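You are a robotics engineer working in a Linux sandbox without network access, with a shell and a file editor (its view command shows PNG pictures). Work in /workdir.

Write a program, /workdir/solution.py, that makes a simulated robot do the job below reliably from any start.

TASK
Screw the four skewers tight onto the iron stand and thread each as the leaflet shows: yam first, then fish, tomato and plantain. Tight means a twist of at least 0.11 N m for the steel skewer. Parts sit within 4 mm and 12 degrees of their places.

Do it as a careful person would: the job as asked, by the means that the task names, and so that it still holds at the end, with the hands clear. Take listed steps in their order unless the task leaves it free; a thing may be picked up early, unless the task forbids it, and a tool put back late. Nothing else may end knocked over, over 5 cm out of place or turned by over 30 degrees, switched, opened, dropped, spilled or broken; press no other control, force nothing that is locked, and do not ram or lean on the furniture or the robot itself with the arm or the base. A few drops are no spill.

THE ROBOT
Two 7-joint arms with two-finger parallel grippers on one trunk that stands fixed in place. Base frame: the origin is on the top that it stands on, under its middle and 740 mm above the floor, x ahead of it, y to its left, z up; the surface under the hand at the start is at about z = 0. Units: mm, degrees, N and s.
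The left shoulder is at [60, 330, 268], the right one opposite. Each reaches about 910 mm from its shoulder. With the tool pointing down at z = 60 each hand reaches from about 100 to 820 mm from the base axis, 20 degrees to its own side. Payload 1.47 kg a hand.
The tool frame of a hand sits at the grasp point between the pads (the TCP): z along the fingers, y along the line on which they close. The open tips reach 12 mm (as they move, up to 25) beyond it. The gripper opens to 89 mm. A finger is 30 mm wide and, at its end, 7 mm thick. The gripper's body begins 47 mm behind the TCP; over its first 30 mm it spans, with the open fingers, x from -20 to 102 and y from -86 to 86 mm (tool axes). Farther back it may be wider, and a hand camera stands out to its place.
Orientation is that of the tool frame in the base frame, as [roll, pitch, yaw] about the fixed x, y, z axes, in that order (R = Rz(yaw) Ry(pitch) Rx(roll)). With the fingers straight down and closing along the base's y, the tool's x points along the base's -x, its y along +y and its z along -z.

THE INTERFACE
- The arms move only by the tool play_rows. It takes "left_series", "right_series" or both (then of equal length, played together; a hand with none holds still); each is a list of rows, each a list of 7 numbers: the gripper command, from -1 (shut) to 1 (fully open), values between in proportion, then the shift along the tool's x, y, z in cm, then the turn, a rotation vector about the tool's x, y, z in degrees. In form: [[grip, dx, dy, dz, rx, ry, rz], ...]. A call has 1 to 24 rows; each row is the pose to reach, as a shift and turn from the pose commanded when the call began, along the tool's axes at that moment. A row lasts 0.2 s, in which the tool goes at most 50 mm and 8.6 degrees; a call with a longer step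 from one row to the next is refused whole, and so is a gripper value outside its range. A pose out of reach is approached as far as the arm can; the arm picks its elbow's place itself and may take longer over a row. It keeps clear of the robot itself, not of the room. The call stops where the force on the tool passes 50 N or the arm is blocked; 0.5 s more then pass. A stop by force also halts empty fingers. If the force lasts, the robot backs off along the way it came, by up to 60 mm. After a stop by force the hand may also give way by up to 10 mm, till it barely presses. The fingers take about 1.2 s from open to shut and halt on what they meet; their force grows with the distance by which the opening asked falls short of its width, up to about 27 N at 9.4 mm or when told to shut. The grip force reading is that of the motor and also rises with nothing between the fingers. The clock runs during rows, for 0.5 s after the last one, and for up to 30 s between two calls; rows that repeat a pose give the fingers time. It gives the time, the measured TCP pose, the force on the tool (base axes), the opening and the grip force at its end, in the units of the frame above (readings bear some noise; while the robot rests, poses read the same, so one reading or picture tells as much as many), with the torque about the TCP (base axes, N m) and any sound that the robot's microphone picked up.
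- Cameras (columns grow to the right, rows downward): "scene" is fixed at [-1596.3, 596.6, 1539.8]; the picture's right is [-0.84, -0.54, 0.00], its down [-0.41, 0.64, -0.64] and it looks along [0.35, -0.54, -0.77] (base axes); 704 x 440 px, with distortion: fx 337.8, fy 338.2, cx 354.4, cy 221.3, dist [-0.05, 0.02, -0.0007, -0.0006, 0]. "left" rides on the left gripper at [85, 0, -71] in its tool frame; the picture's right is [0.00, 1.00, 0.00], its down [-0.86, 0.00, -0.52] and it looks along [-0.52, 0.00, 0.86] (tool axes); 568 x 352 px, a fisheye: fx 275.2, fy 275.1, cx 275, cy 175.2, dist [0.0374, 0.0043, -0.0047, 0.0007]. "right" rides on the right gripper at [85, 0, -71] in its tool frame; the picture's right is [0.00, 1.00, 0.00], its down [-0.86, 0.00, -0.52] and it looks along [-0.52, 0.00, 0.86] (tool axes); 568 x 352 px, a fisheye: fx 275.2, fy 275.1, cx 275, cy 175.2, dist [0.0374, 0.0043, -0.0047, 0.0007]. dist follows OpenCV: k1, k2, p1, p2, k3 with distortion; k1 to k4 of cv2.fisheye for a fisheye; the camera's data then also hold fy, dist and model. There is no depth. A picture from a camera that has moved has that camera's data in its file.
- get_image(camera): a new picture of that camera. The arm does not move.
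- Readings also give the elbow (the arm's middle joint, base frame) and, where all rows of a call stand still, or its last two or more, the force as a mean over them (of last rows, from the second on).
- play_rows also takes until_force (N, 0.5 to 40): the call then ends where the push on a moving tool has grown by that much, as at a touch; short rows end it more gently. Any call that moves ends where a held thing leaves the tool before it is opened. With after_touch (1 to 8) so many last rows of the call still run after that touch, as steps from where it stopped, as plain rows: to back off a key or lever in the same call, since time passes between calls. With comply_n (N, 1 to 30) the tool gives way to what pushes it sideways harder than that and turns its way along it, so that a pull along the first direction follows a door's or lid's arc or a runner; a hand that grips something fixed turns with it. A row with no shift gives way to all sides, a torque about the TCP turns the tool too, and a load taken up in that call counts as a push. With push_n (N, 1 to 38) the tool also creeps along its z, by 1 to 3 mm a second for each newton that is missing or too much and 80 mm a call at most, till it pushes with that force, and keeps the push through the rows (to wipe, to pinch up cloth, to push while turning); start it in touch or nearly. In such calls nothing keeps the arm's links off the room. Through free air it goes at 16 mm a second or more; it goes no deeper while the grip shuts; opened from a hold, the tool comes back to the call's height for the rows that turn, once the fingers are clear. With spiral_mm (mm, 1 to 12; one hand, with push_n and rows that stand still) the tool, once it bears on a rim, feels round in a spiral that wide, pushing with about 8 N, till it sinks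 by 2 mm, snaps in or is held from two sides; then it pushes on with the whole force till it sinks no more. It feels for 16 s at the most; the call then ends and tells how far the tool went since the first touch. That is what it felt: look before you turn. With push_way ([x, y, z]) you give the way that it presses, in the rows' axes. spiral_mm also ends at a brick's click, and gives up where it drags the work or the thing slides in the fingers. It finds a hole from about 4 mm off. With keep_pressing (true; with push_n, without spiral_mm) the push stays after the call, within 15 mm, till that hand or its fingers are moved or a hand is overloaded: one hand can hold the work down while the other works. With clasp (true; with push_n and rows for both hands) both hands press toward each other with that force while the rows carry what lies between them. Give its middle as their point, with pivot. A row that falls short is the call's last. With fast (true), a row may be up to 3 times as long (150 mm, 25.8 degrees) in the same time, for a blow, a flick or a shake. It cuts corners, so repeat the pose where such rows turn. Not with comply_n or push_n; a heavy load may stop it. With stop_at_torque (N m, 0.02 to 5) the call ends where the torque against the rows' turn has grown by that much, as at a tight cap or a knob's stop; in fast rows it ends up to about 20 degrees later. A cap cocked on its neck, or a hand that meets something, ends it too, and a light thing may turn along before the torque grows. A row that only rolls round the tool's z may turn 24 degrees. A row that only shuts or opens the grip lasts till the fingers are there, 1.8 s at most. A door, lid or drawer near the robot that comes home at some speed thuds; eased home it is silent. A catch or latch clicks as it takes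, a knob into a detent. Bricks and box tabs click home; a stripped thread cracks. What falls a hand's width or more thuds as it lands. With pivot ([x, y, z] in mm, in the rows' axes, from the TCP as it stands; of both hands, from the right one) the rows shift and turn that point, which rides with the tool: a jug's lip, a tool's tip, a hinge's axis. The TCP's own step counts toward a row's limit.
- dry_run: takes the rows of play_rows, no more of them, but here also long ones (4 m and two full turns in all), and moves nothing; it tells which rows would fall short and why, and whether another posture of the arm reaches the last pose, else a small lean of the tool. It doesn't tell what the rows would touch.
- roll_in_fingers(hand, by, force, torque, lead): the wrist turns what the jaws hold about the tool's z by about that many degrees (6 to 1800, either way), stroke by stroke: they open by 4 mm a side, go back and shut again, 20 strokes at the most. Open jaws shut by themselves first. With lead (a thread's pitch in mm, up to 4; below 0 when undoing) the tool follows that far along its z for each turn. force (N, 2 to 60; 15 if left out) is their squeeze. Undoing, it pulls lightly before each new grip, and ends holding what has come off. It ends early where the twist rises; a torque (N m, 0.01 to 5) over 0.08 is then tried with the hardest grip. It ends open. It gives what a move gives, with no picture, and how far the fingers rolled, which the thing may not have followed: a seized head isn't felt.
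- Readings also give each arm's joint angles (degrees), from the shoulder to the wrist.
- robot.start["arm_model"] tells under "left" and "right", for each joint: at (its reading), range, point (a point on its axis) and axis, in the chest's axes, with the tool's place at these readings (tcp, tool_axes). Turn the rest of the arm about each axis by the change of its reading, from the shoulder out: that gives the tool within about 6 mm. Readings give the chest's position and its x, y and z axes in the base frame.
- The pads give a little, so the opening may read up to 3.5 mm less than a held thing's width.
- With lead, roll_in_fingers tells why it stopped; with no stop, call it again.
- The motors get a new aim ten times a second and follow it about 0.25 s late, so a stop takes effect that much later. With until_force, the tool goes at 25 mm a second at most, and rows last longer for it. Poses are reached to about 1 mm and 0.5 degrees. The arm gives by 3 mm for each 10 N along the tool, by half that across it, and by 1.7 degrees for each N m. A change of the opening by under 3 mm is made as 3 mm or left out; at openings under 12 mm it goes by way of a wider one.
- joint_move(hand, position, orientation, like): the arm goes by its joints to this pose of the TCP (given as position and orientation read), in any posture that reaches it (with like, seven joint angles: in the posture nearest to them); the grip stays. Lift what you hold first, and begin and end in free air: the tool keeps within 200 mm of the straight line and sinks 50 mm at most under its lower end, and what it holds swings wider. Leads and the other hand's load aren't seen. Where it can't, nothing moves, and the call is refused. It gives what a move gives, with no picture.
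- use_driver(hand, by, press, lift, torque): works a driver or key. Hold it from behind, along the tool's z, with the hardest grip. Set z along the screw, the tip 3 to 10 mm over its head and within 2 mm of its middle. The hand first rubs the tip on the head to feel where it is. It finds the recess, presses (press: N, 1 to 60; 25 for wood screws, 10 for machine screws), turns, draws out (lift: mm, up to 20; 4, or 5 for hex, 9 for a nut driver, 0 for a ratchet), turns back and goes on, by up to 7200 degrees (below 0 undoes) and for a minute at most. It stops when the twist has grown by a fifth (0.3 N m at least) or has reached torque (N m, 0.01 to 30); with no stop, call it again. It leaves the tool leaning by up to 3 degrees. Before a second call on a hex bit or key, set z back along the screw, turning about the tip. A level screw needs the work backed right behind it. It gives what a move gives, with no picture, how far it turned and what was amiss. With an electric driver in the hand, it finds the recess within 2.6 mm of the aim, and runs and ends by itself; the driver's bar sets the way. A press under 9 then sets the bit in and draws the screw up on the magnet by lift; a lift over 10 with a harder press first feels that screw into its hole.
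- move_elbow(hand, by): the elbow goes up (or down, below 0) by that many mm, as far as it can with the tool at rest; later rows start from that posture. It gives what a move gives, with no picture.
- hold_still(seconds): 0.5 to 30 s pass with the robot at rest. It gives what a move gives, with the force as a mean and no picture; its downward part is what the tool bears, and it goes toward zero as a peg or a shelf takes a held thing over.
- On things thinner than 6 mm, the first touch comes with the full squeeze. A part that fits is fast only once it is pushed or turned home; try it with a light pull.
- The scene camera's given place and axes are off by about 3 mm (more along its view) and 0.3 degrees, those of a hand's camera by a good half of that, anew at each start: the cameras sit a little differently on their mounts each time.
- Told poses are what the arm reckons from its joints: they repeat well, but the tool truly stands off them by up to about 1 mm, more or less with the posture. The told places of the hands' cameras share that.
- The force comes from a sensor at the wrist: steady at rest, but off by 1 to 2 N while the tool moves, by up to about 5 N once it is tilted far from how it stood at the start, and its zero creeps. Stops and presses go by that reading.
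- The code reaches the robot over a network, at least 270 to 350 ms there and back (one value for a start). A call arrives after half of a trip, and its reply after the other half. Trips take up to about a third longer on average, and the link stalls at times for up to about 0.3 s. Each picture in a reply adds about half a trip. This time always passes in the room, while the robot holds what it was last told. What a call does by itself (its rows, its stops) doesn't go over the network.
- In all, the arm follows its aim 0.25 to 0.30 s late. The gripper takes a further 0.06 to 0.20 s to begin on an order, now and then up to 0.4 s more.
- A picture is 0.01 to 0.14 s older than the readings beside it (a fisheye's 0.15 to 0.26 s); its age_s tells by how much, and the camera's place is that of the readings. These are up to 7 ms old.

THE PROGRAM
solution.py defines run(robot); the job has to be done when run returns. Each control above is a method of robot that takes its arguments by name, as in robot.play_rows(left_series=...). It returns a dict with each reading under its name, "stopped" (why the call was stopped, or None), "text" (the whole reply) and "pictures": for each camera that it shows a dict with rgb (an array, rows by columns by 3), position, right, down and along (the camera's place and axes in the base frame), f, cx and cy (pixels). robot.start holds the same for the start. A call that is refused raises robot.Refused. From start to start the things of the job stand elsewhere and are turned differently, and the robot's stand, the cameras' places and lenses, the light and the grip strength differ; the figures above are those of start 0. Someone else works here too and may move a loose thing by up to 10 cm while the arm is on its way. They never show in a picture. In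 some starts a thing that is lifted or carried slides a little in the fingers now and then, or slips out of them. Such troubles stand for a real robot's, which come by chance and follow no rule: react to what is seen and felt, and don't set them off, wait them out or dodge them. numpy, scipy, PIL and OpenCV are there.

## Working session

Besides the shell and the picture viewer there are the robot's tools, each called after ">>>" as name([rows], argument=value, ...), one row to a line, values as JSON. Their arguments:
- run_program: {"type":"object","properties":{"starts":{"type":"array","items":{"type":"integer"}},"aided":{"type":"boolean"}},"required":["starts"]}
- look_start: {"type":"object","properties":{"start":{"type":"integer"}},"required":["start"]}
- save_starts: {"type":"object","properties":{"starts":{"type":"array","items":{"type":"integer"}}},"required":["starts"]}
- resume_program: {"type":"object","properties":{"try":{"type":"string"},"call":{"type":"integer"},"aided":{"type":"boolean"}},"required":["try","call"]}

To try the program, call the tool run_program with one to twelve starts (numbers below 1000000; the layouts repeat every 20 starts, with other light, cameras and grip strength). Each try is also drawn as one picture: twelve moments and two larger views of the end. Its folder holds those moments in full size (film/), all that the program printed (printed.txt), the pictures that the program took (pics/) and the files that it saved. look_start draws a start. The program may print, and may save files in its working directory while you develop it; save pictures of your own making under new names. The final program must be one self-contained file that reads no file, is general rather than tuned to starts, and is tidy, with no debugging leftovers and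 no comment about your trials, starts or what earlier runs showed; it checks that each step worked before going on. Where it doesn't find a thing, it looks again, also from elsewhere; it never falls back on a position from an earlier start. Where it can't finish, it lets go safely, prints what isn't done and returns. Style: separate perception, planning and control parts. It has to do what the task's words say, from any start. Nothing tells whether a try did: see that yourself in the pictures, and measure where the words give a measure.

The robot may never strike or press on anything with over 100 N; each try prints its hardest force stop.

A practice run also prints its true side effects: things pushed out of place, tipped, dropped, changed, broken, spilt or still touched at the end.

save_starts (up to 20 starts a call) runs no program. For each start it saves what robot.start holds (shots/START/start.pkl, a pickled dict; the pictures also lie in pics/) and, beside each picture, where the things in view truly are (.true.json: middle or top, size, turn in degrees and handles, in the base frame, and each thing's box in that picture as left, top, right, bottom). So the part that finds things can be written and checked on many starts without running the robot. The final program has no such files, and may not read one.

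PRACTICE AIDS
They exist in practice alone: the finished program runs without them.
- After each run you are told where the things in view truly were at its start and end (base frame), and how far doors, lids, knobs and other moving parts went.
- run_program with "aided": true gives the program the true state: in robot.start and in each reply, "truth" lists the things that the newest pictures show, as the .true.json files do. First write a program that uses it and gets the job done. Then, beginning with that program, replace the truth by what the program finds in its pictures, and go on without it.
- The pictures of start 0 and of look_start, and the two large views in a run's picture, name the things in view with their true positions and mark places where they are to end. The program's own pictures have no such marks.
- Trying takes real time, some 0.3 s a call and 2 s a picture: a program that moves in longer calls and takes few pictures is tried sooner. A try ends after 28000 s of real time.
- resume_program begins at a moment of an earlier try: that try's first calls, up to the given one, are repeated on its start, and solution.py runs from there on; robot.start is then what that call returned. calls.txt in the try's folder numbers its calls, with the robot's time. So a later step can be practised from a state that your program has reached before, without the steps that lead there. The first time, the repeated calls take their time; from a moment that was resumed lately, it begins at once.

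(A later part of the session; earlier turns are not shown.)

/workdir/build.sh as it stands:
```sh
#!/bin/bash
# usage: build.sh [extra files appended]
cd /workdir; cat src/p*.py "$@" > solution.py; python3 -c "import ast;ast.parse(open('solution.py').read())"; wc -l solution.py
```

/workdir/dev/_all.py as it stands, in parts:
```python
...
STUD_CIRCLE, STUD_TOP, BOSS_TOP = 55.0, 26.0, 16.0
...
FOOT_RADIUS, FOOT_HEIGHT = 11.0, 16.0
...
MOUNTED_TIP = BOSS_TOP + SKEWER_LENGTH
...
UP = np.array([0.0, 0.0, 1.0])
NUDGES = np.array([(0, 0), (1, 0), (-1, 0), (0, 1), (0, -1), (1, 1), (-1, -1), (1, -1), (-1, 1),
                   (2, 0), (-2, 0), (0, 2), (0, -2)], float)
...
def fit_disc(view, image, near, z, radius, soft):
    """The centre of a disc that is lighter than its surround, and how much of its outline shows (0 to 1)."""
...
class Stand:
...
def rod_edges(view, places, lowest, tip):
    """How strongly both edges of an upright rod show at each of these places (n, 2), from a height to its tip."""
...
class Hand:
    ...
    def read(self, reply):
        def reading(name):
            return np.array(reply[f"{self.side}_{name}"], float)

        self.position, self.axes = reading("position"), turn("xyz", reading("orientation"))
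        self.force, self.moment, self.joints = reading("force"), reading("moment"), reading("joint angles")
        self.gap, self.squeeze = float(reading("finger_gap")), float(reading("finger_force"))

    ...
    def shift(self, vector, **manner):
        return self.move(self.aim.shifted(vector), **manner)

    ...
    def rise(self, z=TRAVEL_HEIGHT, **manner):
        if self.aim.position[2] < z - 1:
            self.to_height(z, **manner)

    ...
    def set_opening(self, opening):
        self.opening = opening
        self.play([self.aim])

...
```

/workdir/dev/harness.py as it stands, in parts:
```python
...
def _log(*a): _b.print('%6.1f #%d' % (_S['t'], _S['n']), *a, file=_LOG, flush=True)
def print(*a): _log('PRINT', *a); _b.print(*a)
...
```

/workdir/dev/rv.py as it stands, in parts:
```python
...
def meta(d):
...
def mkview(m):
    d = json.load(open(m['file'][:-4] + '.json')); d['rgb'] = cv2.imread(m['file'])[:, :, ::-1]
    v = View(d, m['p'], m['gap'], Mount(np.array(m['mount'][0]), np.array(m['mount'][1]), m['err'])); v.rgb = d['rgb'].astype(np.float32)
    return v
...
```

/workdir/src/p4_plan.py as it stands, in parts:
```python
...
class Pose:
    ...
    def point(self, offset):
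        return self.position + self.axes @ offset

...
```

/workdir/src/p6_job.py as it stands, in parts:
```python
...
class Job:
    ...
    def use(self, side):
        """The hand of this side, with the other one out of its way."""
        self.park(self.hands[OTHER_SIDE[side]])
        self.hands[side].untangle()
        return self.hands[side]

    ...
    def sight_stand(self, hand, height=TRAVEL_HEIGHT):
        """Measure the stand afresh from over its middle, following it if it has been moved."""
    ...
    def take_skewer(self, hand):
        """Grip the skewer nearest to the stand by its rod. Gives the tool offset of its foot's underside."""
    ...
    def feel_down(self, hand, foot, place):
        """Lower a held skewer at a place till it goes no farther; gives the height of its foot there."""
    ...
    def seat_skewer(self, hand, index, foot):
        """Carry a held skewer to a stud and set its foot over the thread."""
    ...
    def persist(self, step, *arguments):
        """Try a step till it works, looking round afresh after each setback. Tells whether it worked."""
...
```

```bash
cd /workdir && grep -v "move_elbow\|arm can: row 1$" runs/036_start507/log.txt | cut -c1-190 | sed -n '1,110p'
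```

```text
  29.3 #16 calibrate (right, [ 266.5 -180. ]) -> None [ 266.9 -183.1] -13.50 err [-0.1 -0.1] -0.5 mount [ 0.6 -0.1 -1.9  0.4 -0.2 -0.1]
  56.8 #30 calibrate (left, [ 266.5 -180. ]) -> None [ 266.9 -182.8] -13.50 err [-0.1  0.2] -0.5 mount [ 2.6  0.3 -1.8  0.1 -0.1 -0. ]
  56.8 #30 first_look () -> None 20: (fish@[ 195.1 -356.8]/3 q1.41, fish@[ 253.1 -357.9]/-6 q1.50, fish@[ 311.1 -358.7]/0 q1.59, fish@[ 369.1 -359.7]/0 q1.62, plantain@[262.8 -34.8]/0 q1.94,
  65.6 #34 confirm (left, sk@[337.  -21.9] q0.98) -> True 
  75.6 #40 grip_rod (left, sk@[337.  -21.9] q0.98) -> [-0.1  0.  91. ] pos [337.1 -22.1  95. ] F [ 0.2  0.1 -0.5] gap 4.8 sq 20.2 q [ 29   8  23 132  -5  40 -35]
  81.5 #44 stand_is_in_place (left, view) -> True 
  88.0 #46 feel_down (left, [-0.1  0.  91. ], [ 220.  -211.5]) -> 19.10 pos [ 219.7 -211.6  110.1] F [ 0.7 -0.2 -0.1] gap 4.8 sq 20.3 q [ 48  28  29 103 -17  53  -5]
 153.8 #73 spin_down (left, 2, 6) -> None pos [ 220.2 -212.   106.2] F [ 0.7 -0.2  0.3] gap 15.9 sq 0.0 q [ 48  29  29 103 -17  52  -5]
 170.1 #81 turn_foot (left, [ 220.  -211.5], (28.00)) -> 0.10 pos [ 223.9 -206.3   46.9] F [0.5 0.5 0.3] gap 35.7 sq 0.0 q [  31   34   35  120   60   27 -123]
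 180.0 #88 turn_foot (left, [ 220.  -211.5], (4.00, 4.00, 4.00)) -> 0.21 pos [ 224.2 -205.6   47. ] F [0.8 0.3 0.1] gap 35.7 sq 0.0 q [  31   34   35  119   59   27 -122]
 185.8 #91 tighten (left, 2) -> 0.21 
 193.0 #95 sight_stand (left) -> None [ 266.7 -183. ] -13.75 err [-0.3 -0. ] 0.2
 197.5 #98 confirm (left, sk@[336.6  37. ] q0.97) -> True 
 207.5 #104 grip_rod (left, sk@[336.6  37. ] q0.97) -> [ 0.3 -0.  91.1] pos [336.4  36.9  95.1] F [0.3 0.2 0.1] gap 4.8 sq 20.6 q [ 32   0  14 141   0  39 -43]
 213.5 #108 stand_is_in_place (left, view) -> True 
 220.0 #110 feel_down (left, [ 0.3 -0.  91.1], [ 295.2 -230.1]) -> 18.90 pos [ 295.2 -230.   110. ] F [ 1.  -0.1  0.4] gap 4.8 sq 20.7 q [ 53  34  18  91 -12  57 -15]
 285.7 #137 spin_down (left, 3, 6) -> None pos [ 295.2 -229.8  106.4] F [ 0.4  0.1 -0.2] gap 15.9 sq 0.2 q [ 52  35  18  91 -12  57 -15]
 301.9 #145 turn_foot (left, [ 295.2 -230.1], (28.00)) -> 0.14 pos [ 300.1 -224.7   46.1] F [0.7 0.5 0.2] gap 36.0 sq 0.0 q [  22   48   39  102   27   40 -109]
 311.6 #152 turn_foot (left, [ 295.2 -230.1], (4.00, 4.00, 4.00)) -> 0.21 pos [ 300.3 -225.5   47. ] F [ 0.8  0.4 -0.1] gap 36.0 sq 0.0 q [  21   48   40  101   27   40 -109]
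 317.4 #155 tighten (left, 3) -> 0.21 
 324.6 #159 sight_stand (left) -> None [ 266.8 -182.6] -13.75 err [-0.2  0.4] 0.2
 329.8 #162 confirm (left, sk@[337.2  93.7] q0.98) -> True 
 339.9 #168 grip_rod (left, sk@[337.2  93.7] q0.98) -> [ 0.3  0.  90.9] pos [337.3  93.8  94.9] F [ 0.8  0.1 -0.3] gap 4.8 sq 20.3 q [ 33  -7   8 149   2  38 -51]
 346.1 #172 stand_is_in_place (left, view) -> True 
 357.0 #177 feel_down (left, [ 0.3  0.  90.9], [ 238.3 -135.6]) -> 19.10 pos [ 238.1 -135.4  110. ] F [ 0.8  0.5 -0.2] gap 4.8 sq 20.8 q [ 46  15  24 120  -8  46 -15]
 422.1 #204 spin_down (left, 1, 6) -> None pos [ 238.  -135.   106.9] F [ 1.4  0.5 -0.6] gap 15.9 sq 0.1 q [ 45  16  25 120  -9  46 -15]
 437.9 #212 turn_foot (left, [ 238.3 -135.6], (28.00)) -> 0.17 pos [ 242.2 -129.6   47.1] F [ 1.1  0.8 -0.2] gap 35.7 sq 0.0 q [  46   22   10  129   73   41 -136]
 447.7 #219 turn_foot (left, [ 238.3 -135.6], (4.00, 4.00, 4.00)) -> 0.13 pos [ 242.5 -129.4   47.1] F [ 0.9  0.6 -0.7] gap 35.7 sq 0.1 q [  45   22   11  129   73   41 -136]
 457.4 #226 turn_foot (left, [ 238.3 -135.6], (4.00, 4.00, 4.00)) -> 0.07 pos [ 241.2 -128.4   46.6] F [ 0.8  0.8 -0.8] gap 36.0 sq 0.1 q [  45   20   13  132   83   35 -138]
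 469.0 #234 turn_foot (left, [ 238.3 -135.6], (4.00, 4.00, 4.00)) -> 0.18 pos [ 240.7 -129.1   47.3] F [ 1.   0.6 -0.9] gap 36.3 sq 0.1 q [  45   18   15  134   94   30 -140]
 478.5 #241 turn_foot (left, [ 238.3 -135.6], (4.00, 4.00, 4.00)) -> 0.19 pos [ 242.6 -129.4   47.3] F [ 1.   1.2 -0.9] gap 35.7 sq 0.0 q [  43   22   12  129   72   40 -136]
 484.2 #244 tighten (left, 1) -> 0.19 
 491.4 #248 sight_stand (left) -> None [ 266.7 -182.6] -14.00 err [-0.3 -0.6] 0.0
 496.5 #251 confirm (left, sk@[337.2 152.1] q0.98) -> True 
 506.6 #257 grip_rod (left, sk@[337.2 152.1] q0.98) -> [ 0.8  0.  91.2] pos [337.2 152.8  95.2] F [ 1.   0.3 -0.9] gap 4.8 sq 20.3 q [ 36 -14  -4 156  -2  38 -56]
 512.9 #261 stand_is_in_place (left, view) -> True 
 514.9 #262 feel_down (left, [ 0.8  0.  91.2], [ 313.9 -154.3]) -> 65.30 pos [ 313.6 -153.1  156.5] F [ 1.1  0.  -1. ] gap 4.8 sq 20.2 q [ 50  19  14 106  -5  56 -24]
 516.3 #263 feel_down (left, [ 0.8  0.  91.2], [ 319.9 -154.3]) -> 65.20 pos [ 313.6 -153.2  156.4] F [ 0.6 -0.1 -1. ] gap 4.8 sq 20.6 q [ 50  19  14 105  -5  56 -24]
 517.6 #264 feel_down (left, [  0.8   0.  116.2], [ 313.9 -154.3]) -> 40.20 pos [ 313.7 -153.3  156.4] F [ 0.5  0.4 -0.7] gap 4.8 sq 20.5 q [ 50  19  14 105  -5  56 -24]
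 519.1 #265 feel_down (left, [  0.8   0.  116.2], [ 315.1 -154.3]) -> 40.20 pos [ 313.7 -153.3  156.4] F [ 0.8  0.2 -0.8] gap 4.8 sq 20.6 q [ 50  19  14 105  -5  56 -24]
 520.4 #266 feel_down (left, [  0.8   0.  116.2], [ 312.7 -154.3]) -> 40.20 pos [ 313.6 -153.3  156.4] F [ 1.3  0.3 -0.5] gap 4.8 sq 20.3 q [ 50  19  14 105  -6  56 -24]
 521.7 #267 feel_down (left, [  0.8   0.  116.2], [ 313.9 -153.1]) -> 40.10 pos [ 313.6 -153.3  156.3] F [ 1.3  0.1 -0.8] gap 4.8 sq 20.3 q [ 50  19  14 105  -6  56 -24]
 523.0 #268 feel_down (left, [  0.8   0.  116.2], [ 313.9 -155.5]) -> 40.10 pos [ 313.6 -153.3  156.3] F [ 0.8  0.6 -0.4] gap 4.8 sq 20.4 q [ 50  19  14 105  -6  56 -24]
 524.3 #269 feel_down (left, [  0.8   0.  116.2], [ 315.1 -153.1]) -> 40.10 pos [ 313.7 -153.3  156.3] F [ 0.6  0.3 -0.5] gap 4.8 sq 20.7 q [ 49  19  14 105  -6  56 -24]
 525.6 #270 feel_down (left, [  0.8   0.  116.2], [ 312.7 -155.5]) -> 40.10 pos [ 313.6 -153.3  156.3] F [ 0.6  0.7 -0.4] gap 4.8 sq 20.7 q [ 49  19  14 105  -6  56 -24]
 527.0 #271 feel_down (left, [  0.8   0.  116.2], [ 315.1 -155.5]) -> 40.10 pos [ 313.7 -153.4  156.3] F [ 0.9  0.7 -0.6] gap 4.8 sq 20.5 q [ 49  19  14 105  -6  56 -24]
 528.4 #272 feel_down (left, [  0.8   0.  116.2], [ 312.7 -153.1]) -> 40.10 pos [ 313.6 -153.4  156.3] F [ 0.9  0.4 -0.7] gap 4.8 sq 20.6 q [ 49  19  14 105  -6  56 -24]
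 529.7 #273 feel_down (left, [  0.8   0.  116.2], [ 316.3 -154.3]) -> 40.10 pos [ 313.7 -153.4  156.3] F [ 0.6  0.6 -0.7] gap 4.8 sq 20.9 q [ 49  19  14 105  -6  56 -24]
 531.1 #274 feel_down (left, [  0.8   0.  116.2], [ 311.5 -154.3]) -> 40.10 pos [ 313.6 -153.4  156.3] F [ 0.9  0.5 -0.6] gap 4.8 sq 20.8 q [ 49  19  14 105  -6  56 -24]
 532.5 #275 feel_down (left, [  0.8   0.  116.2], [ 313.9 -151.9]) -> 40.10 pos [ 313.6 -153.3  156.3] F [ 0.7 -0.2 -0.7] gap 4.8 sq 20.7 q [ 49  19  15 106  -6  56 -24]
 533.8 #276 feel_down (left, [  0.8   0.  116.2], [ 313.9 -156.7]) -> 40.10 pos [ 313.7 -153.4  156.3] F [ 0.8  0.6 -0.4] gap 4.8 sq 20.6 q [ 49  19  15 105  -6  56 -24]
 533.8 #276 PRINT Setback: the skewer's foot doesn't go over the stud.
 535.4 #277 STOP stopped in row 3 (left hand): the held thing left the tool; the commanded pose is now the measured one
 535.4 #277 PRINT Setback: the left hand stopped in row 3 (left hand): the held thing left the tool; the commanded pose is now the measured one.
 548.7 #285 survey (right) -> None 16: (fish@[ 195.1 -356.6]/3 q1.42, fish@[ 253.  -357.7]/-3 q1.53, fish@[ 311.3 -358.3]/0 q1.60, fish@[ 368.9 -359.5]/0 q1.62, plantain@[262.8 -34.8]/0 q1.9
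 558.7 #290 survey (left) -> None 16: (fish@[ 195.1 -356.6]/3 q1.42, fish@[ 253.  -357.7]/-3 q1.53, fish@[ 311.3 -358.3]/0 q1.60, fish@[ 368.9 -359.5]/0 q1.62, plantain@[262.7 -34.5]/0 q1.94
 579.4 #304 survey (left) -> None 16: (fish@[ 195.1 -356.6]/3 q1.42, fish@[ 253.  -357.7]/-3 q1.53, fish@[ 311.3 -358.3]/0 q1.60, fish@[ 368.9 -359.5]/0 q1.62, plantain@[262.6 -34.8]/0 q1.96
 617.9 #317 sight_fallen (left, fallen@[190.2 160.7]/343 q0.50) -> None 
 617.9 #317 PRINT Setback: no loose skewer is in sight with room for the fingers round it.
 637.2 #329 survey (right) -> None 16: (fish@[ 195.2 -356.7]/3 q1.43, fish@[ 253.  -357.8]/-6 q1.54, fish@[ 311.1 -358.4]/0 q1.61, fish@[ 368.7 -359.7]/0 q1.64, plantain@[262.6 -34.8]/0 q1.9
 647.0 #334 survey (left) -> None 16: (fish@[ 195.2 -356.7]/3 q1.43, fish@[ 253.  -357.8]/-6 q1.54, fish@[ 311.1 -358.4]/0 q1.61, fish@[ 368.7 -359.7]/0 q1.64, plantain@[262.6 -34.4]/0 q1.94
 667.6 #348 survey (left) -> None 16: (fish@[ 195.2 -356.7]/3 q1.43, fish@[ 253.  -357.8]/-6 q1.54, fish@[ 311.1 -358.4]/0 q1.61, fish@[ 368.7 -359.7]/0 q1.64, plantain@[262.5 -34.7]/0 q1.96
 704.9 #361 sight_fallen (left, fallen@[241.  -54.5]/-0 q0.54) -> None 
 710.8 #365 sight_fallen (left, fallen@[189.9 160. ]/343 q0.50) -> None 
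 716.7 #369 sight_fallen (left, fallen@[279.5 -54.2]/-0 q0.47) -> None 
 716.7 #369 PRINT Setback: no loose skewer is in sight with room for the fingers round it.
 733.7 #380 survey (right) -> None 16: (fish@[ 194.8 -356.7]/3 q1.42, fish@[ 252.8 -357.8]/-3 q1.53, fish@[ 310.9 -358.5]/-3 q1.62, fish@[ 368.7 -359.6]/0 q1.62, plantain@[262.5 -34.7]/0 q1.
 743.6 #385 survey (left) -> None 16: (fish@[ 194.8 -356.7]/3 q1.42, fish@[ 252.8 -357.8]/-3 q1.53, fish@[ 310.9 -358.5]/-3 q1.62, fish@[ 368.7 -359.6]/0 q1.62, plantain@[262.8 -34.6]/0 q1.9
 765.9 #400 survey (left) -> None 16: (fish@[ 194.8 -356.7]/3 q1.42, fish@[ 252.8 -357.8]/-3 q1.53, fish@[ 310.9 -358.5]/-3 q1.62, fish@[ 368.7 -359.6]/0 q1.62, plantain@[262.7 -34.6]/0 q1.9
 803.0 #413 sight_fallen (left, fallen@[189.5 160.6]/343 q0.52) -> None 
 808.7 #417 sight_fallen (left, fallen@[278.1 -53.6]/-1 q0.51) -> None 
 814.0 #421 sight_fallen (left, fallen@[189.8  84.7]/19 q0.47) -> None 
 814.0 #421 PRINT Setback: no loose skewer is in sight with room for the fingers round it.
 830.3 #432 survey (right) -> None 16: (fish@[ 195.  -356.6]/3 q1.41, fish@[ 253.1 -357.7]/-6 q1.53, fish@[ 311.3 -358.3]/0 q1.61, fish@[ 369.1 -359.4]/0 q1.63, plantain@[262.7 -34.6]/0 q1.9
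 840.1 #437 survey (left) -> None 16: (fish@[ 195.  -356.6]/3 q1.41, fish@[ 253.1 -357.7]/-6 q1.53, fish@[ 311.3 -358.3]/0 q1.61, fish@[ 369.1 -359.4]/0 q1.63, plantain@[262.7 -34.6]/0 q1.95
 848.2 #441 sight_stand (left) -> None [ 266.3 -179.2] -11.50 err [ 0.3 -0.2] 0.5
 853.1 #444 confirm (left, yam@[208.5  35.5]/0 q1.97) -> True 
 859.4 #447 grip_piece (left, Grip(yam@[208.5  35.5]/0 q1.97 90 lean 0 open 45)) -> None pos [208.5  36.   31.2] F [ 0.9 -0.1 -0.7] gap 30.0 sq 3.7 q [ 78  -1 -15 158  -1  23 -26]
 860.7 #449 hole_in_hand (left, yam@[208.5  35.5]/0 q1.97) -> [ 0.2 -0.   5.2] pos [208.5  36.   31.2] F [ 0.9 -0.3 -0.7] gap 30.0 sq 3.7 q [ 78  -1 -15 158  -1  23 -26]
 866.2 #452 slide_of_held ([ 0.2 -0.   5.2]) -> (-1.22, 0.98) 
 866.2 #452 stand_is_in_place (left, view) -> True 
 872.6 #454 lower_over_tip (left, [ 0.2  0.  27.2], 97.00) -> True pos [ 220.6 -209.5   97.3] F [ 0.8 -0.5 -0.9] gap 30.0 sq 3.1 q [ 83  26 -11 104   6  50 -32]
 877.8 #458 shows_on_skewer (yam, [ 220.5 -209.6], 54.00) -> 1.00 
 877.8 #458 sits_on_skewer (left, 2, yam) -> True 
 883.2 #461 confirm (left, yam@[208.3  94. ]/6 q1.99) -> True 
 889.1 #464 grip_piece (left, Grip(yam@[208.3  94. ]/6 q1.99 96 lean 0 open 45)) -> None pos [208.4  94.2  31.1] F [ 0.8 -0.6 -0.6] gap 30.9 sq 4.9 q [ 75 -10 -20 168  -9  22 -20]
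 890.5 #466 hole_in_hand (left, yam@[208.3  94. ]/6 q1.99) -> [0.1 0.  5.1] pos [208.4  94.2  31.1] F [ 1.  -0.4 -0.6] gap 30.9 sq 5.1 q [ 75 -10 -20 168  -9  22 -20]
 896.3 #469 slide_of_held ([0.1 0.  5.1]) -> (-0.49, 0.99) 
 896.3 #469 stand_is_in_place (left, view) -> True 
 904.2 #472 lower_over_tip (left, [ 0.1  0.  27.1], 97.00) -> True pos [ 297.1 -224.8   96.4] F [ 1.  -0.2 -1.3] gap 30.9 sq 5.3 q [ 77  34 -13  92   9  54 -40]
 909.1 #476 shows_on_skewer (yam, [ 296.7 -225.1], 54.00) -> 1.00 
 909.1 #476 sits_on_skewer (left, 3, yam) -> True 
 915.0 #479 confirm (left, yam@[208.3 151.7]/0 q1.97) -> True 
 921.0 #482 grip_piece (left, Grip(yam@[208.3 151.7]/0 q1.97 90 lean 0 open 45)) -> None pos [207.5 151.8  31.4] F [ 0.6 -0.3 -0.3] gap 30.0 sq 3.1 q [ 67 -21 -24 176 -20  25 -27]
 922.3 #484 hole_in_hand (left, yam@[208.3 151.7]/0 q1.97) -> [-0.3 -0.   5.4] pos [207.5 151.8  31.4] F [ 0.6 -0.3 -0.3] gap 30.0 sq 4.0 q [ 67 -21 -24 176 -20  25 -27]
 928.0 #487 slide_of_held ([-0.3 -0.   5.4]) -> (3.14, 1.00) 
 928.0 #487 stand_is_in_place (left, view) -> True 
 934.6 #489 lower_over_tip (left, [-0.3  0.  30.5], 97.00) -> True pos [ 235.8 -133.6   97.1] F [ 0.9 -0.5 -1.1] gap 30.0 sq 3.7 q [ 83  15 -14 121   5  44 -36]
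 939.5 #493 shows_on_skewer (yam, [ 236.  -133.4], 54.00) -> 1.00 
 939.5 #493 sits_on_skewer (left, 1, yam) -> True 
 953.0 #499 sight_stand (right) -> None [ 265.9 -179.3] -11.25 err [-0.1 -0.3] 0.8
 959.4 #502 confirm (right, fish@[ 369.1 -359.5]/0 q1.60) -> True 
 967.0 #506 grip_piece (right, Grip(fish@[ 369.1 -359.5]/0 q1.60 -90 lean 0 open 43)) -> None pos [ 369.6 -360.3   30.7] F [-0.2  0.2  0.2] gap 28.5 sq 4.1 q [ -3  -4  -3 162  -1  22 -96]
 968.4 #508 hole_in_hand (right, fish@[ 369.1 -359.5]/0 q1.60) -> [ 1.  -0.   5.7] pos [ 369.6 -360.3   30.7] F [0.  0.  0.2] gap 28.5 sq 4.4 q [ -3  -4  -3 162  -1  22 -96]
 973.5 #511 slide_of_held ([ 1.  -0.   5.7]) -> (0.32, 0.99) 
 973.5 #511 stand_is_in_place (right, view) -> True 
 981.5 #514 lower_over_tip (right, [ 1.  0. 27.], 97.00) -> True pos [ 220.1 -210.8   96.3] F [ 0.4  0.5 -0.3] gap 28.5 sq 4.1 q [ 16 -55  29 178  28  56 -62]
 986.4 #518 shows_on_skewer (fish, [ 220.1 -209.9], 75.00) -> 1.00 
 986.4 #518 sits_on_skewer (right, 2, fish) -> True 
 990.8 #521 confirm (right, fish@[ 311.3 -358.4]/-3 q1.56) -> True 
```

```bash
cd /workdir && python3 dev/rv.py 036_start507:172,261,283,290; grep -v "move_elbow\|arm can: row 1$" runs/036_start507/log.txt | cut -c1-190 | sed -n '111,175p' | grep -v "survey\|stand_is_in"
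```

```text
/workdir/runs/036_start507/pics/208_left.png seat_skewer [ 237.3 -135.1  161.2]
/workdir/runs/036_start507/pics/305_left.png seat_skewer [ 313.2 -152.9  161.5]
/workdir/runs/036_start507/pics/328_right.png survey_views [ 329.5 -270.3  239.2]
/workdir/runs/036_start507/pics/335_left.png survey_views [330.1  29.9 240.1]
 998.4 #525 grip_piece (right, Grip(fish@[ 311.3 -358.4]/-3 q1.56 -93 lean 0 open 43)) -> None pos [ 311.8 -359.3   31.1] F [ 0.2  0.6 -0.2] gap 28.5 sq 4.5 q [ -3 -15  -4 173  -3  22 -92]
 999.7 #527 hole_in_hand (right, fish@[ 311.3 -358.4]/-3 q1.56) -> [ 1.  -0.   6.1] pos [ 311.8 -359.3   31.1] F [ 0.1  0.4 -0.1] gap 28.5 sq 4.2 q [ -3 -15  -4 173  -3  22 -92]
1004.3 #530 slide_of_held ([ 1.  -0.   6.1]) -> (0.31, 0.99) 
1012.3 #533 lower_over_tip (right, [ 1.   0.  27.4], 97.00) -> True pos [ 296.2 -225.8   96.8] F [ 0.5  0.7 -0.4] gap 28.5 sq 4.3 q [  7 -32  20 169  15  43 -66]
1017.5 #537 shows_on_skewer (fish, [ 296.4 -225.1], 75.00) -> 1.00 
1017.5 #537 sits_on_skewer (right, 3, fish) -> True 
1023.0 #540 confirm (right, fish@[ 253.9 -357.9]/-3 q1.63) -> True 
1030.3 #544 grip_piece (right, Grip(fish@[ 253.9 -357.9]/-3 q1.63 -183 lean -12 open 43)) -> None pos [ 257.8 -359.    33.4] F [0.3 0.1 0.5] gap 30.9 sq 10.6 q [-29 -21  26 172  13  39 -14]
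1040.8 #549 set_down (right, Pose([ 314.7 -358.6   33.6] -183 -12)) -> None pos [ 315.1 -359.2  192.1] F [ 0.2 -0.2 -0.2] gap 45.3 sq 0.1 q [-28 -33  20 150   9  74 -13]
1040.8 #549 move_aside (right, Grip(fish@[ 253.9 -357.9]/-3 q1.63 -183 lean -12 open 43)) -> None 
1046.0 #552 confirm (right, fish@[ 310.9 -358.4]/-3 q1.58) -> True 
1055.1 #557 grip_piece (right, Grip(fish@[ 310.9 -358.4]/-3 q1.58 -93 lean 0 open 43)) -> None pos [ 311.8 -358.5   31.1] F [0.5 0.  0.2] gap 28.5 sq 3.6 q [ -5 -15  -2 173  -2  22 -92]
1056.5 #559 hole_in_hand (right, fish@[ 310.9 -358.4]/-3 q1.58) -> [-0.2 -0.   6.1] pos [ 311.8 -358.5   31.1] F [ 0.5 -0.2  0.4] gap 28.5 sq 4.4 q [ -5 -15  -2 173  -2  22 -92]
1061.9 #562 slide_of_held ([-0.2 -0.   6.1]) -> (0.01, 0.98) 
1072.1 #567 lower_over_tip (right, [-0.2  0.  27.1], 97.00) -> True pos [ 235.8 -133.3   97.4] F [ 0.1  0.4 -0.3] gap 28.5 sq 4.3 q [ 13 -36  41 166  32  47 -54]
1077.1 #571 shows_on_skewer (fish, [ 235.3 -133.6], 75.00) -> 0.98 
1077.1 #571 sits_on_skewer (right, 1, fish) -> True 
1085.1 #575 sight_stand (right) -> None [ 266.1 -179.4] -7.25 err [ 0.1 -0.4] 4.8
1092.2 #578 confirm (right, tomato@[ 367.8 -425.6]/0 q2.00) -> True 
1099.8 #582 grip_piece (right, Grip(tomato@[ 367.8 -425.6]/0 q2.00 -90 lean 0 open 43)) -> None pos [ 368.3 -425.6   32.7] F [ 0.7  0.5 -0.5] gap 28.5 sq 4.1 q [  -8   -3  -10  159   -1   23
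1101.1 #584 hole_in_hand (right, tomato@[ 367.8 -425.6]/0 q2.00) -> [-0.6 -0.   3.7] pos [ 368.3 -425.6   32.7] F [ 0.6  0.6 -0.3] gap 28.5 sq 4.2 q [  -8   -3  -10  159   -1   23 -107]
1106.6 #587 slide_of_held ([-0.6 -0.   3.7]) -> (-0.50, 0.98) 
1127.4 #602 lower_over_tip (right, [-0.6  0.  28.7], 105.20) -> False pos [ 221.8 -211.6  159.2] F [ 0.2  0.2 -0.2] gap 28.5 sq 3.9 q [ 13 -62  23 170  22  71 -66]
1149.2 #618 lower_over_tip (right, [-0.6  0.  28.7], 105.20) -> True pos [ 225.3 -212.   140. ] F [ 0.2 -1.4  0.1] gap 27.6 sq 3.2 q [ 14 -59  24 172  22  66 -65]
1150.5 #619 TEXT heard: thud
1152.2 #621 shows_on_skewer (tomato, [ 222.6 -213.1], 100.00) -> 0.00 
1156.0 #623 shows_on_skewer (tomato, [ 222.6 -213.1], 100.00) -> 0.00 
1156.0 #623 sits_on_skewer (right, 2, tomato) -> False 
1156.0 #623 PRINT Setback: the tomato doesn't show on its skewer.
1183.4 #638 confirm (right, tomato@[ 309.9 -425.1]/0 q2.00) -> True 
1196.8 #646 PRINT Setback: the fingers closed on no tomato.
1226.4 #664 confirm (right, tomato@[ 334.2 -363.2]/0 q2.00) -> True 
1235.5 #669 grip_piece (right, Grip(tomato@[ 334.2 -363.2]/0 q2.00 -90 lean 0 open 43)) -> None pos [ 333.3 -362.8   31.8] F [0.2 0.2 0. ] gap 28.5 sq 3.6 q [  4 -11 -12 168  -6  22 -93]
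1236.9 #671 hole_in_hand (right, tomato@[ 334.2 -363.2]/0 q2.00) -> [-0.7  0.   2.8] pos [ 333.3 -362.8   31.8] F [0.2 0.2 0.1] gap 28.5 sq 3.4 q [  4 -11 -12 168  -6  22 -93]
1242.0 #674 slide_of_held ([-0.7  0.   2.8]) -> (-0.31, 0.99) 
1261.3 #688 lower_over_tip (right, [-0.7  0.  27.8], 104.30) -> False pos [ 221.6 -212.1  152.6] F [ 0.2  0.2 -0.6] gap 27.6 sq 4.1 q [ 20 -60  18 172  16  68 -61]
1283.1 #704 lower_over_tip (right, [-0.7  0.  27.8], 104.30) -> True pos [ 225.2 -212.9  139.2] F [ 0.4  0.  -0.8] gap 27.6 sq 3.5 q [ 20 -58  17 173  16  64 -60]
1284.6 #705 TEXT heard: thud
1286.3 #707 shows_on_skewer (tomato, [ 222.6 -213.1], 100.00) -> 0.00 
1290.2 #709 shows_on_skewer (tomato, [ 222.6 -213.1], 100.00) -> 0.00 
1290.2 #709 sits_on_skewer (right, 2, tomato) -> False 
1290.2 #709 PRINT Setback: the tomato doesn't show on its skewer.
1318.2 #724 confirm (right, tomato@[ 252.  -423.9]/0 q2.00) -> True 
1327.4 #729 grip_piece (right, Grip(tomato@[ 252.  -423.9]/0 q2.00 -90 lean 0 open 43)) -> None pos [ 252.2 -423.8   30.9] F [0.3 0.2 0.1] gap 28.5 sq 3.4 q [ -7 -27 -31 179 -31  28 -97]
1328.7 #731 hole_in_hand (right, tomato@[ 252.  -423.9]/0 q2.00) -> [-0.4 -0.   1.9] pos [ 252.1 -423.8   30.9] F [0.4 0.  0.3] gap 28.5 sq 4.2 q [ -7 -27 -31 179 -31  28 -97]
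1333.9 #734 slide_of_held ([-0.4 -0.   1.9]) -> (-0.47, 0.99) 
1342.0 #739 lower_over_tip (right, [-0.4  0.  26.9], 103.40) -> False pos [ 222.6 -212.6  161.8] F [-2.2  0.1  1.9] gap 27.6 sq 8.2 q [ 19 -60  17 170  15  70 -60]
1365.2 #756 lower_over_tip (right, [-0.4  0.  26.9], 103.40) -> True pos [ 225.4 -214.1  139.9] F [0.2 0.2 0.1] gap 27.6 sq 3.1 q [ 20 -58  17 173  16  64 -60]
1368.4 #759 shows_on_skewer (tomato, [ 222.6 -213.1], 100.00) -> 0.02 
1372.4 #761 shows_on_skewer (tomato, [ 222.6 -213.1], 100.00) -> 0.00 
1372.4 #761 sits_on_skewer (right, 2, tomato) -> False 
1372.4 #761 PRINT Setback: the tomato doesn't show on its skewer.
```

View /workdir/pics/a.png

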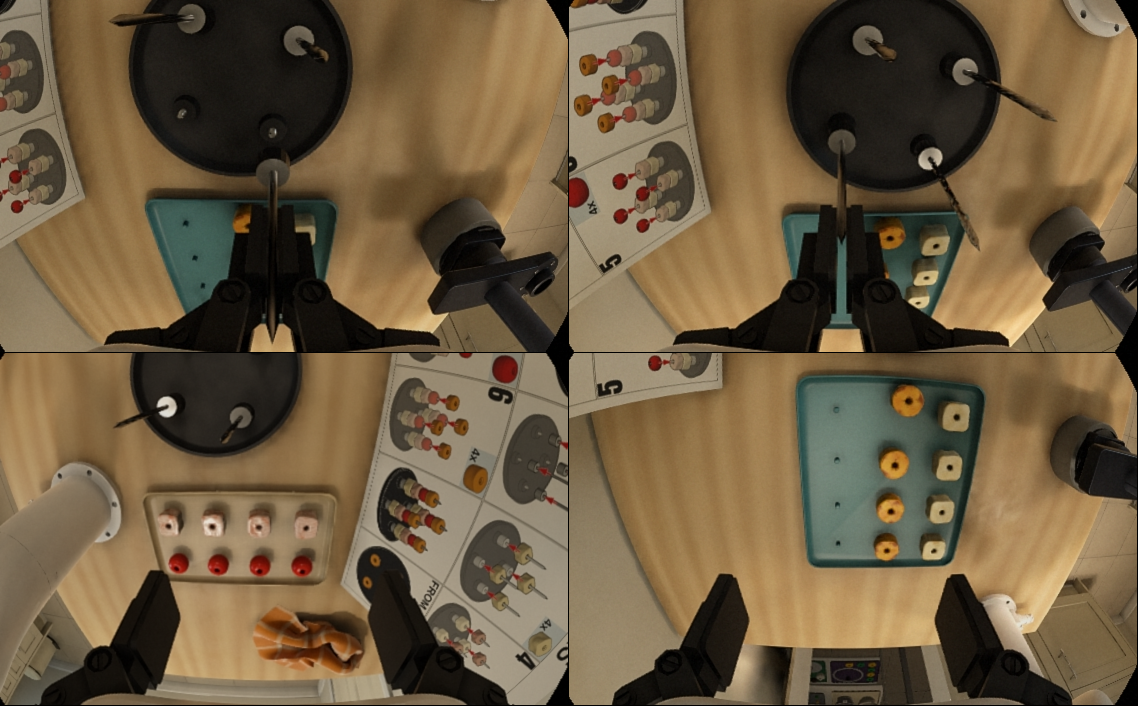

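```bash
cd /workdir && python3 dev/rv.py 036_start507:439,441,497,499,573,575
```

```text
/workdir/runs/036_start507/pics/492_left.png sight_stand [ 266.8 -183.2  191.9]
/workdir/runs/036_start507/pics/494_left.png sight_stand [ 267.  -182.4  192. ]
/workdir/runs/036_start507/pics/552_right.png sight_stand [ 265.9 -184.3  191.3]
/workdir/runs/036_start507/pics/554_right.png sight_stand [ 266.1 -183.9  191.2]
/workdir/runs/036_start507/pics/631_right.png sight_stand [ 265.8 -180.4  192.5]
/workdir/runs/036_start507/pics/633_right.png sight_stand [ 266.3 -180.3  192.2]
```

View /workdir/pics/a.png

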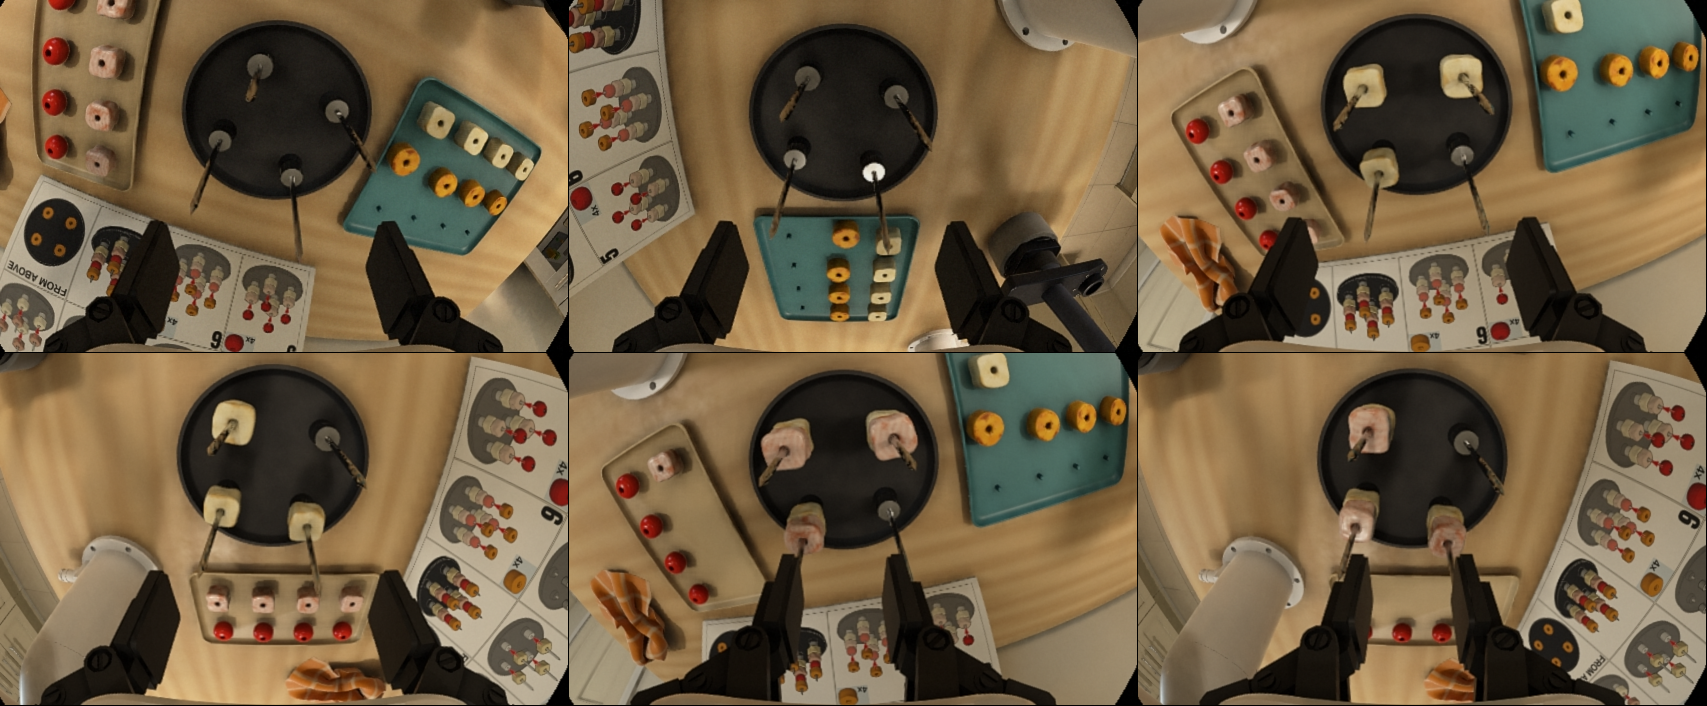

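```bash
cd /workdir && cat > dev/x7.py <<'EOF'


# ---------------- practice only: can a seated skewer be lifted off again? ----------------
def _run(robot):
    job = Job(robot); job.persist(job.first_look)
    hand = job.use("left")
    foot = job.take_skewer(hand)
    job.seat_skewer(hand, 2, foot)
    stud = job.stands['left'].stud(2)
    for push in (0, 1.5, 4):
        if push: hand.shift(-push * UP, pace=2, settle=True)
        _log('seated', hand.point(foot), hand.force)
        for k in range(6):
            hand.shift(2.5 * UP, pace=2, settle=True); _log('  up', hand.point(foot), hand.force, hand.gap)
        job.feel_down(hand, foot, stud)
    hand.set_opening(16.0); hand.rise(); job.sight_stand(hand)
EOF
./build.sh dev/harness.py dev/x7.py; cd dev; cat > t27.py <<'EOF'
from rv import *
import re
out={0:[],1:[]}
for d in sorted(glob.glob('/workdir/runs/036_*')):
    M=meta(d); log=open(d+'/log.txt').read()
    tight=[(int(a),int(b)) for a,b in re.findall(r'#(\d+) tighten \(left, (\d)\)',log)]
    S=[(int(n),np.array(c.split(),float),float(y)) for n,c,y in re.findall(r'#(\d+) sight_stand \(left.*?None \[(.*?)\] (\S+)',log)]
    for n,c,y in S[:4]:
        ms=[m for m in M if m['tag']=='sight_stand' and n-3<=m['n']<=n][-2:]
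        V=[mkview(m) for m in ms]; st=Stand(c,y)
        for i in range(4):
            occ=any(a<n and b==i for a,b in tight) or (d.endswith('507') and n>400)
            disc=[fit_disc(v,v.red,st.stud(i),BOSS_TOP+FOOT_HEIGHT+1.5,FOOT_RADIUS,0.25)[1] for v in V]
            rod=[rod_edges(v,st.stud(i)+1.0*NUDGES,BOSS_TOP+FOOT_HEIGHT+5,MOUNTED_TIP).max() for v in V]
            out[int(occ)].append([np.mean(disc),min(disc),np.mean(rod),min(rod)])
for k in out: a=np.array(out[k]); print(k,len(a),'\n',np.percentile(a,[0,5,50,95,100],axis=0))
EOF
python3 t27.py
```

```text
1696 solution.py
0 72 
 [[0.14 0.11 0.06 0.06]
 [0.18 0.13 0.07 0.06]
 [0.31 0.25 0.1  0.09]
 [0.62 0.45 0.17 0.13]
 [0.63 0.47 0.2  0.17]]
1 120 
 [[0.91 0.86 0.33 0.26]
 [0.92 0.88 0.43 0.34]
 [0.96 0.94 0.71 0.61]
 [0.99 0.99 0.85 0.83]
 [1.   1.   0.87 0.85]]
```

>>> run_program(starts=[507], aided=true)

```text
start 507: the program crashed; ended at 77 s after 41 calls; force stops 0; side effects: none; picture: runs/037_start507/film.png
truly, at the start (base frame, mm): iron skewer stand middle [267.0, -183.0, 13.0], turned 77.0 degrees; yam chunk middle [209.0, 152.0, 15.0], turned -90.0 degrees; fish chunk middle [196.0, -357.0, 15.0], turned -91.0 degrees; cherry tomato middle [195.0, -423.0, 17.0], turned -91.0 degrees; plantain chunk middle [273.0, 152.0, 14.0], turned -90.0 degrees; yam chunk middle [209.0, 94.0, 15.0], turned -90.0 degrees; fish chunk middle [254.0, -358.0, 15.0], turned -91.0 degrees; cherry tomato middle [252.0, -424.0, 17.0], turned -91.0 degrees; plantain chunk middle [273.0, 94.0, 14.0], turned -90.0 degrees; yam chunk middle [209.0, 36.0, 15.0], turned -90.0 degrees; fish chunk middle [312.0, -359.0, 15.0], turned -91.0 degrees; cherry tomato middle [310.0, -425.0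, 17.0], turned -91.0 degrees; plantain chunk middle [273.0, 36.0, 14.0], turned -90.0 degrees; yam chunk middle [209.0, -22.0, 15.0], turned -90.0 degrees; fish chunk middle [370.0, -360.0, 15.0], turned -91.0 degrees; cherry tomato middle [368.0, -426.0, 17.0], turned -91.0 degrees
truly, at the end (base frame, mm): iron skewer stand middle [267.0, -183.0, 13.0], turned 77.0 degrees; yam chunk middle [209.0, 152.0, 15.0], turned -90.0 degrees; fish chunk middle [196.0, -357.0, 15.0], turned -91.0 degrees; cherry tomato middle [195.0, -423.0, 17.0], turned -91.0 degrees; plantain chunk middle [273.0, 152.0, 14.0], turned -90.0 degrees; yam chunk middle [209.0, 94.0, 15.0], turned -90.0 degrees; fish chunk middle [254.0, -358.0, 15.0], turned -91.0 degrees; cherry tomato middle [252.0, -424.0, 17.0], turned -91.0 degrees; plantain chunk middle [273.0, 94.0, 14.0], turned -90.0 degrees; yam chunk middle [209.0, 36.0, 15.0], turned -90.0 degrees; fish chunk middle [312.0, -359.0, 15.0], turned -91.0 degrees; cherry tomato middle [310.0, -425.0, 17.0], turned -91.0 degrees; plantain chunk middle [273.0, 36.0, 14.0], turned -90.0 degrees; yam chunk middle [209.0, -22.0, 15.0], turned -90.0 degrees; fish chunk middle [370.0, -360.0, 15.0], turned -91.0 degrees; cherry tomato middle [368.0, -426.0, 17.0], turned -91.0 degrees
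Traceback (most recent call last):
  File "solution.py", line 1676, in run
    try: _run(_Robot(robot))
         ~~~~^^^^^^^^^^^^^^^
  File "solution.py", line 1688, in _run
    job.seat_skewer(hand, 2, foot)
    ~~~~~~~~~~~~~~~^^^^^^^^^^^^^^^
  File "solution.py", line 1652, in g
    try: r = f(*a, **k)
             ~^^^^^^^^^
  File "solution.py", line 1280, in seat_skewer
    view = hand.look_from(pose_putting(foot, at(stand.stud(index), 70.0), USUAL_YAW[hand.side]), height=height)
  File "solution.py", line 933, in look_from
    self.travel(pose, **way)
    ~~~~~~~~~~~^^^^^^^^^^^^^
  File "solution.py", line 899, in travel
    self.rise(height)
    ~~~~~~~~~^^^^^^^^
  File "solution.py", line 894, in rise
    self.to_height(z, **manner)
    ~~~~~~~~~~~~~~^^^^^^^^^^^^^
  File "solution.py", line 890, in to_height
    return self.move(self.aim.at_height(z), **manner)
           ~~~~~~~~~^^^^^^^^^^^^^^^^^^^^^^^^^^^^^^^^^
  File "solution.py", line 884, in move
    return all(self.play(poses[row:row + ROWS_A_CALL], touch) for row in range(0, len(poses), ROWS_A_CALL))
  File "solution.py", line 884, in <genexpr>
    return all(self.play(poses[row:row + ROWS_A_CALL], touch) for row in range(0, len(poses), ROWS_A_CALL))
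               ~~~~~~~~~^^^^^^^^^^^^^^^^^^^^^^^^^^^^^^^^^^^^^
  File "solution.py", line 869, in play
    raise Setback(f"the {self.side} hand {stop or 'fell short of its pose'}")
<run_path>.Setback: the left hand stopped in row 3 (left hand): the held thing left the tool; the commanded pose is now the measured one
```

```bash
cd /workdir && r=$(ls -d runs/*_start507 | tail -1); sed -n '/grip_rod/,$p' $r/log.txt | cut -c1-150
```

```text
  74.8 #40 grip_rod (left, sk@[336.7 -22. ] q0.96) -> [ 0.5  0.  91. ] pos [336.7 -21.8  95. ] F [-0.1 -0.1 -0.3] gap 4.8 sq 19.8 q [ 28   8  24 132  
  76.9 #41 STOP stopped in row 3 (left hand): the held thing left the tool; the commanded pose is now the measured one
  76.9 #41 Traceback (most recent call last):
  File "solution.py", line 1676, in run
    try: _run(_Robot(robot))
         ~~~~^^^^^^^^^^^^^^^
  File "solution.py", line 1688, in _run
    job.seat_skewer(hand, 2, foot)
    ~~~~~~~~~~~~~~~^^^^^^^^^^^^^^^
  File "solution.py", line 1652, in g
    try: r = f(*a, **k)
             ~^^^^^^^^^
  File "solution.py", line 1280, in seat_skewer
    view = hand.look_from(pose_putting(foot, at(stand.stud(index), 70.0), USUAL_YAW[hand.side]), height=height)
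  File "solution.py", line 933, in look_from
    self.travel(pose, **way)
    ~~~~~~~~~~~^^^^^^^^^^^^^
  File "solution.py", line 899, in travel
    self.rise(height)
    ~~~~~~~~~^^^^^^^^
  File "solution.py", line 894, in rise
    self.to_height(z, **manner)
    ~~~~~~~~~~~~~~^^^^^^^^^^^^^
  File "solution.py", line 890, in to_height
    return self.move(self.aim.at_height(z), **manner)
           ~~~~~~~~~^^^^^^^^^^^^^^^^^^^^^^^^^^^^^^^^^
  File "solution.py", line 884, in move
    return all(self.play(poses[row:row + ROWS_A_CALL], touch) for row in range(0, len(poses), ROWS_A_CALL))
  File "solution.py", line 884, in <genexpr>
    return all(self.play(poses[row:row + ROWS_A_CALL], touch) for row in range(0, len(poses), ROWS_A_CALL))
               ~~~~~~~~~^^^^^^^^^^^^^^^^^^^^^^^^^^^^^^^^^^^^^
  File "solution.py", line 869, in play
    raise Setback(f"the {self.side} hand {stop or 'fell short of its pose'}")
<run_path>.Setback: the left hand stopped in row 3 (left hand): the held thing left the tool; the commanded pose is now the measured one

  76.9 #41 END cpu 3
```

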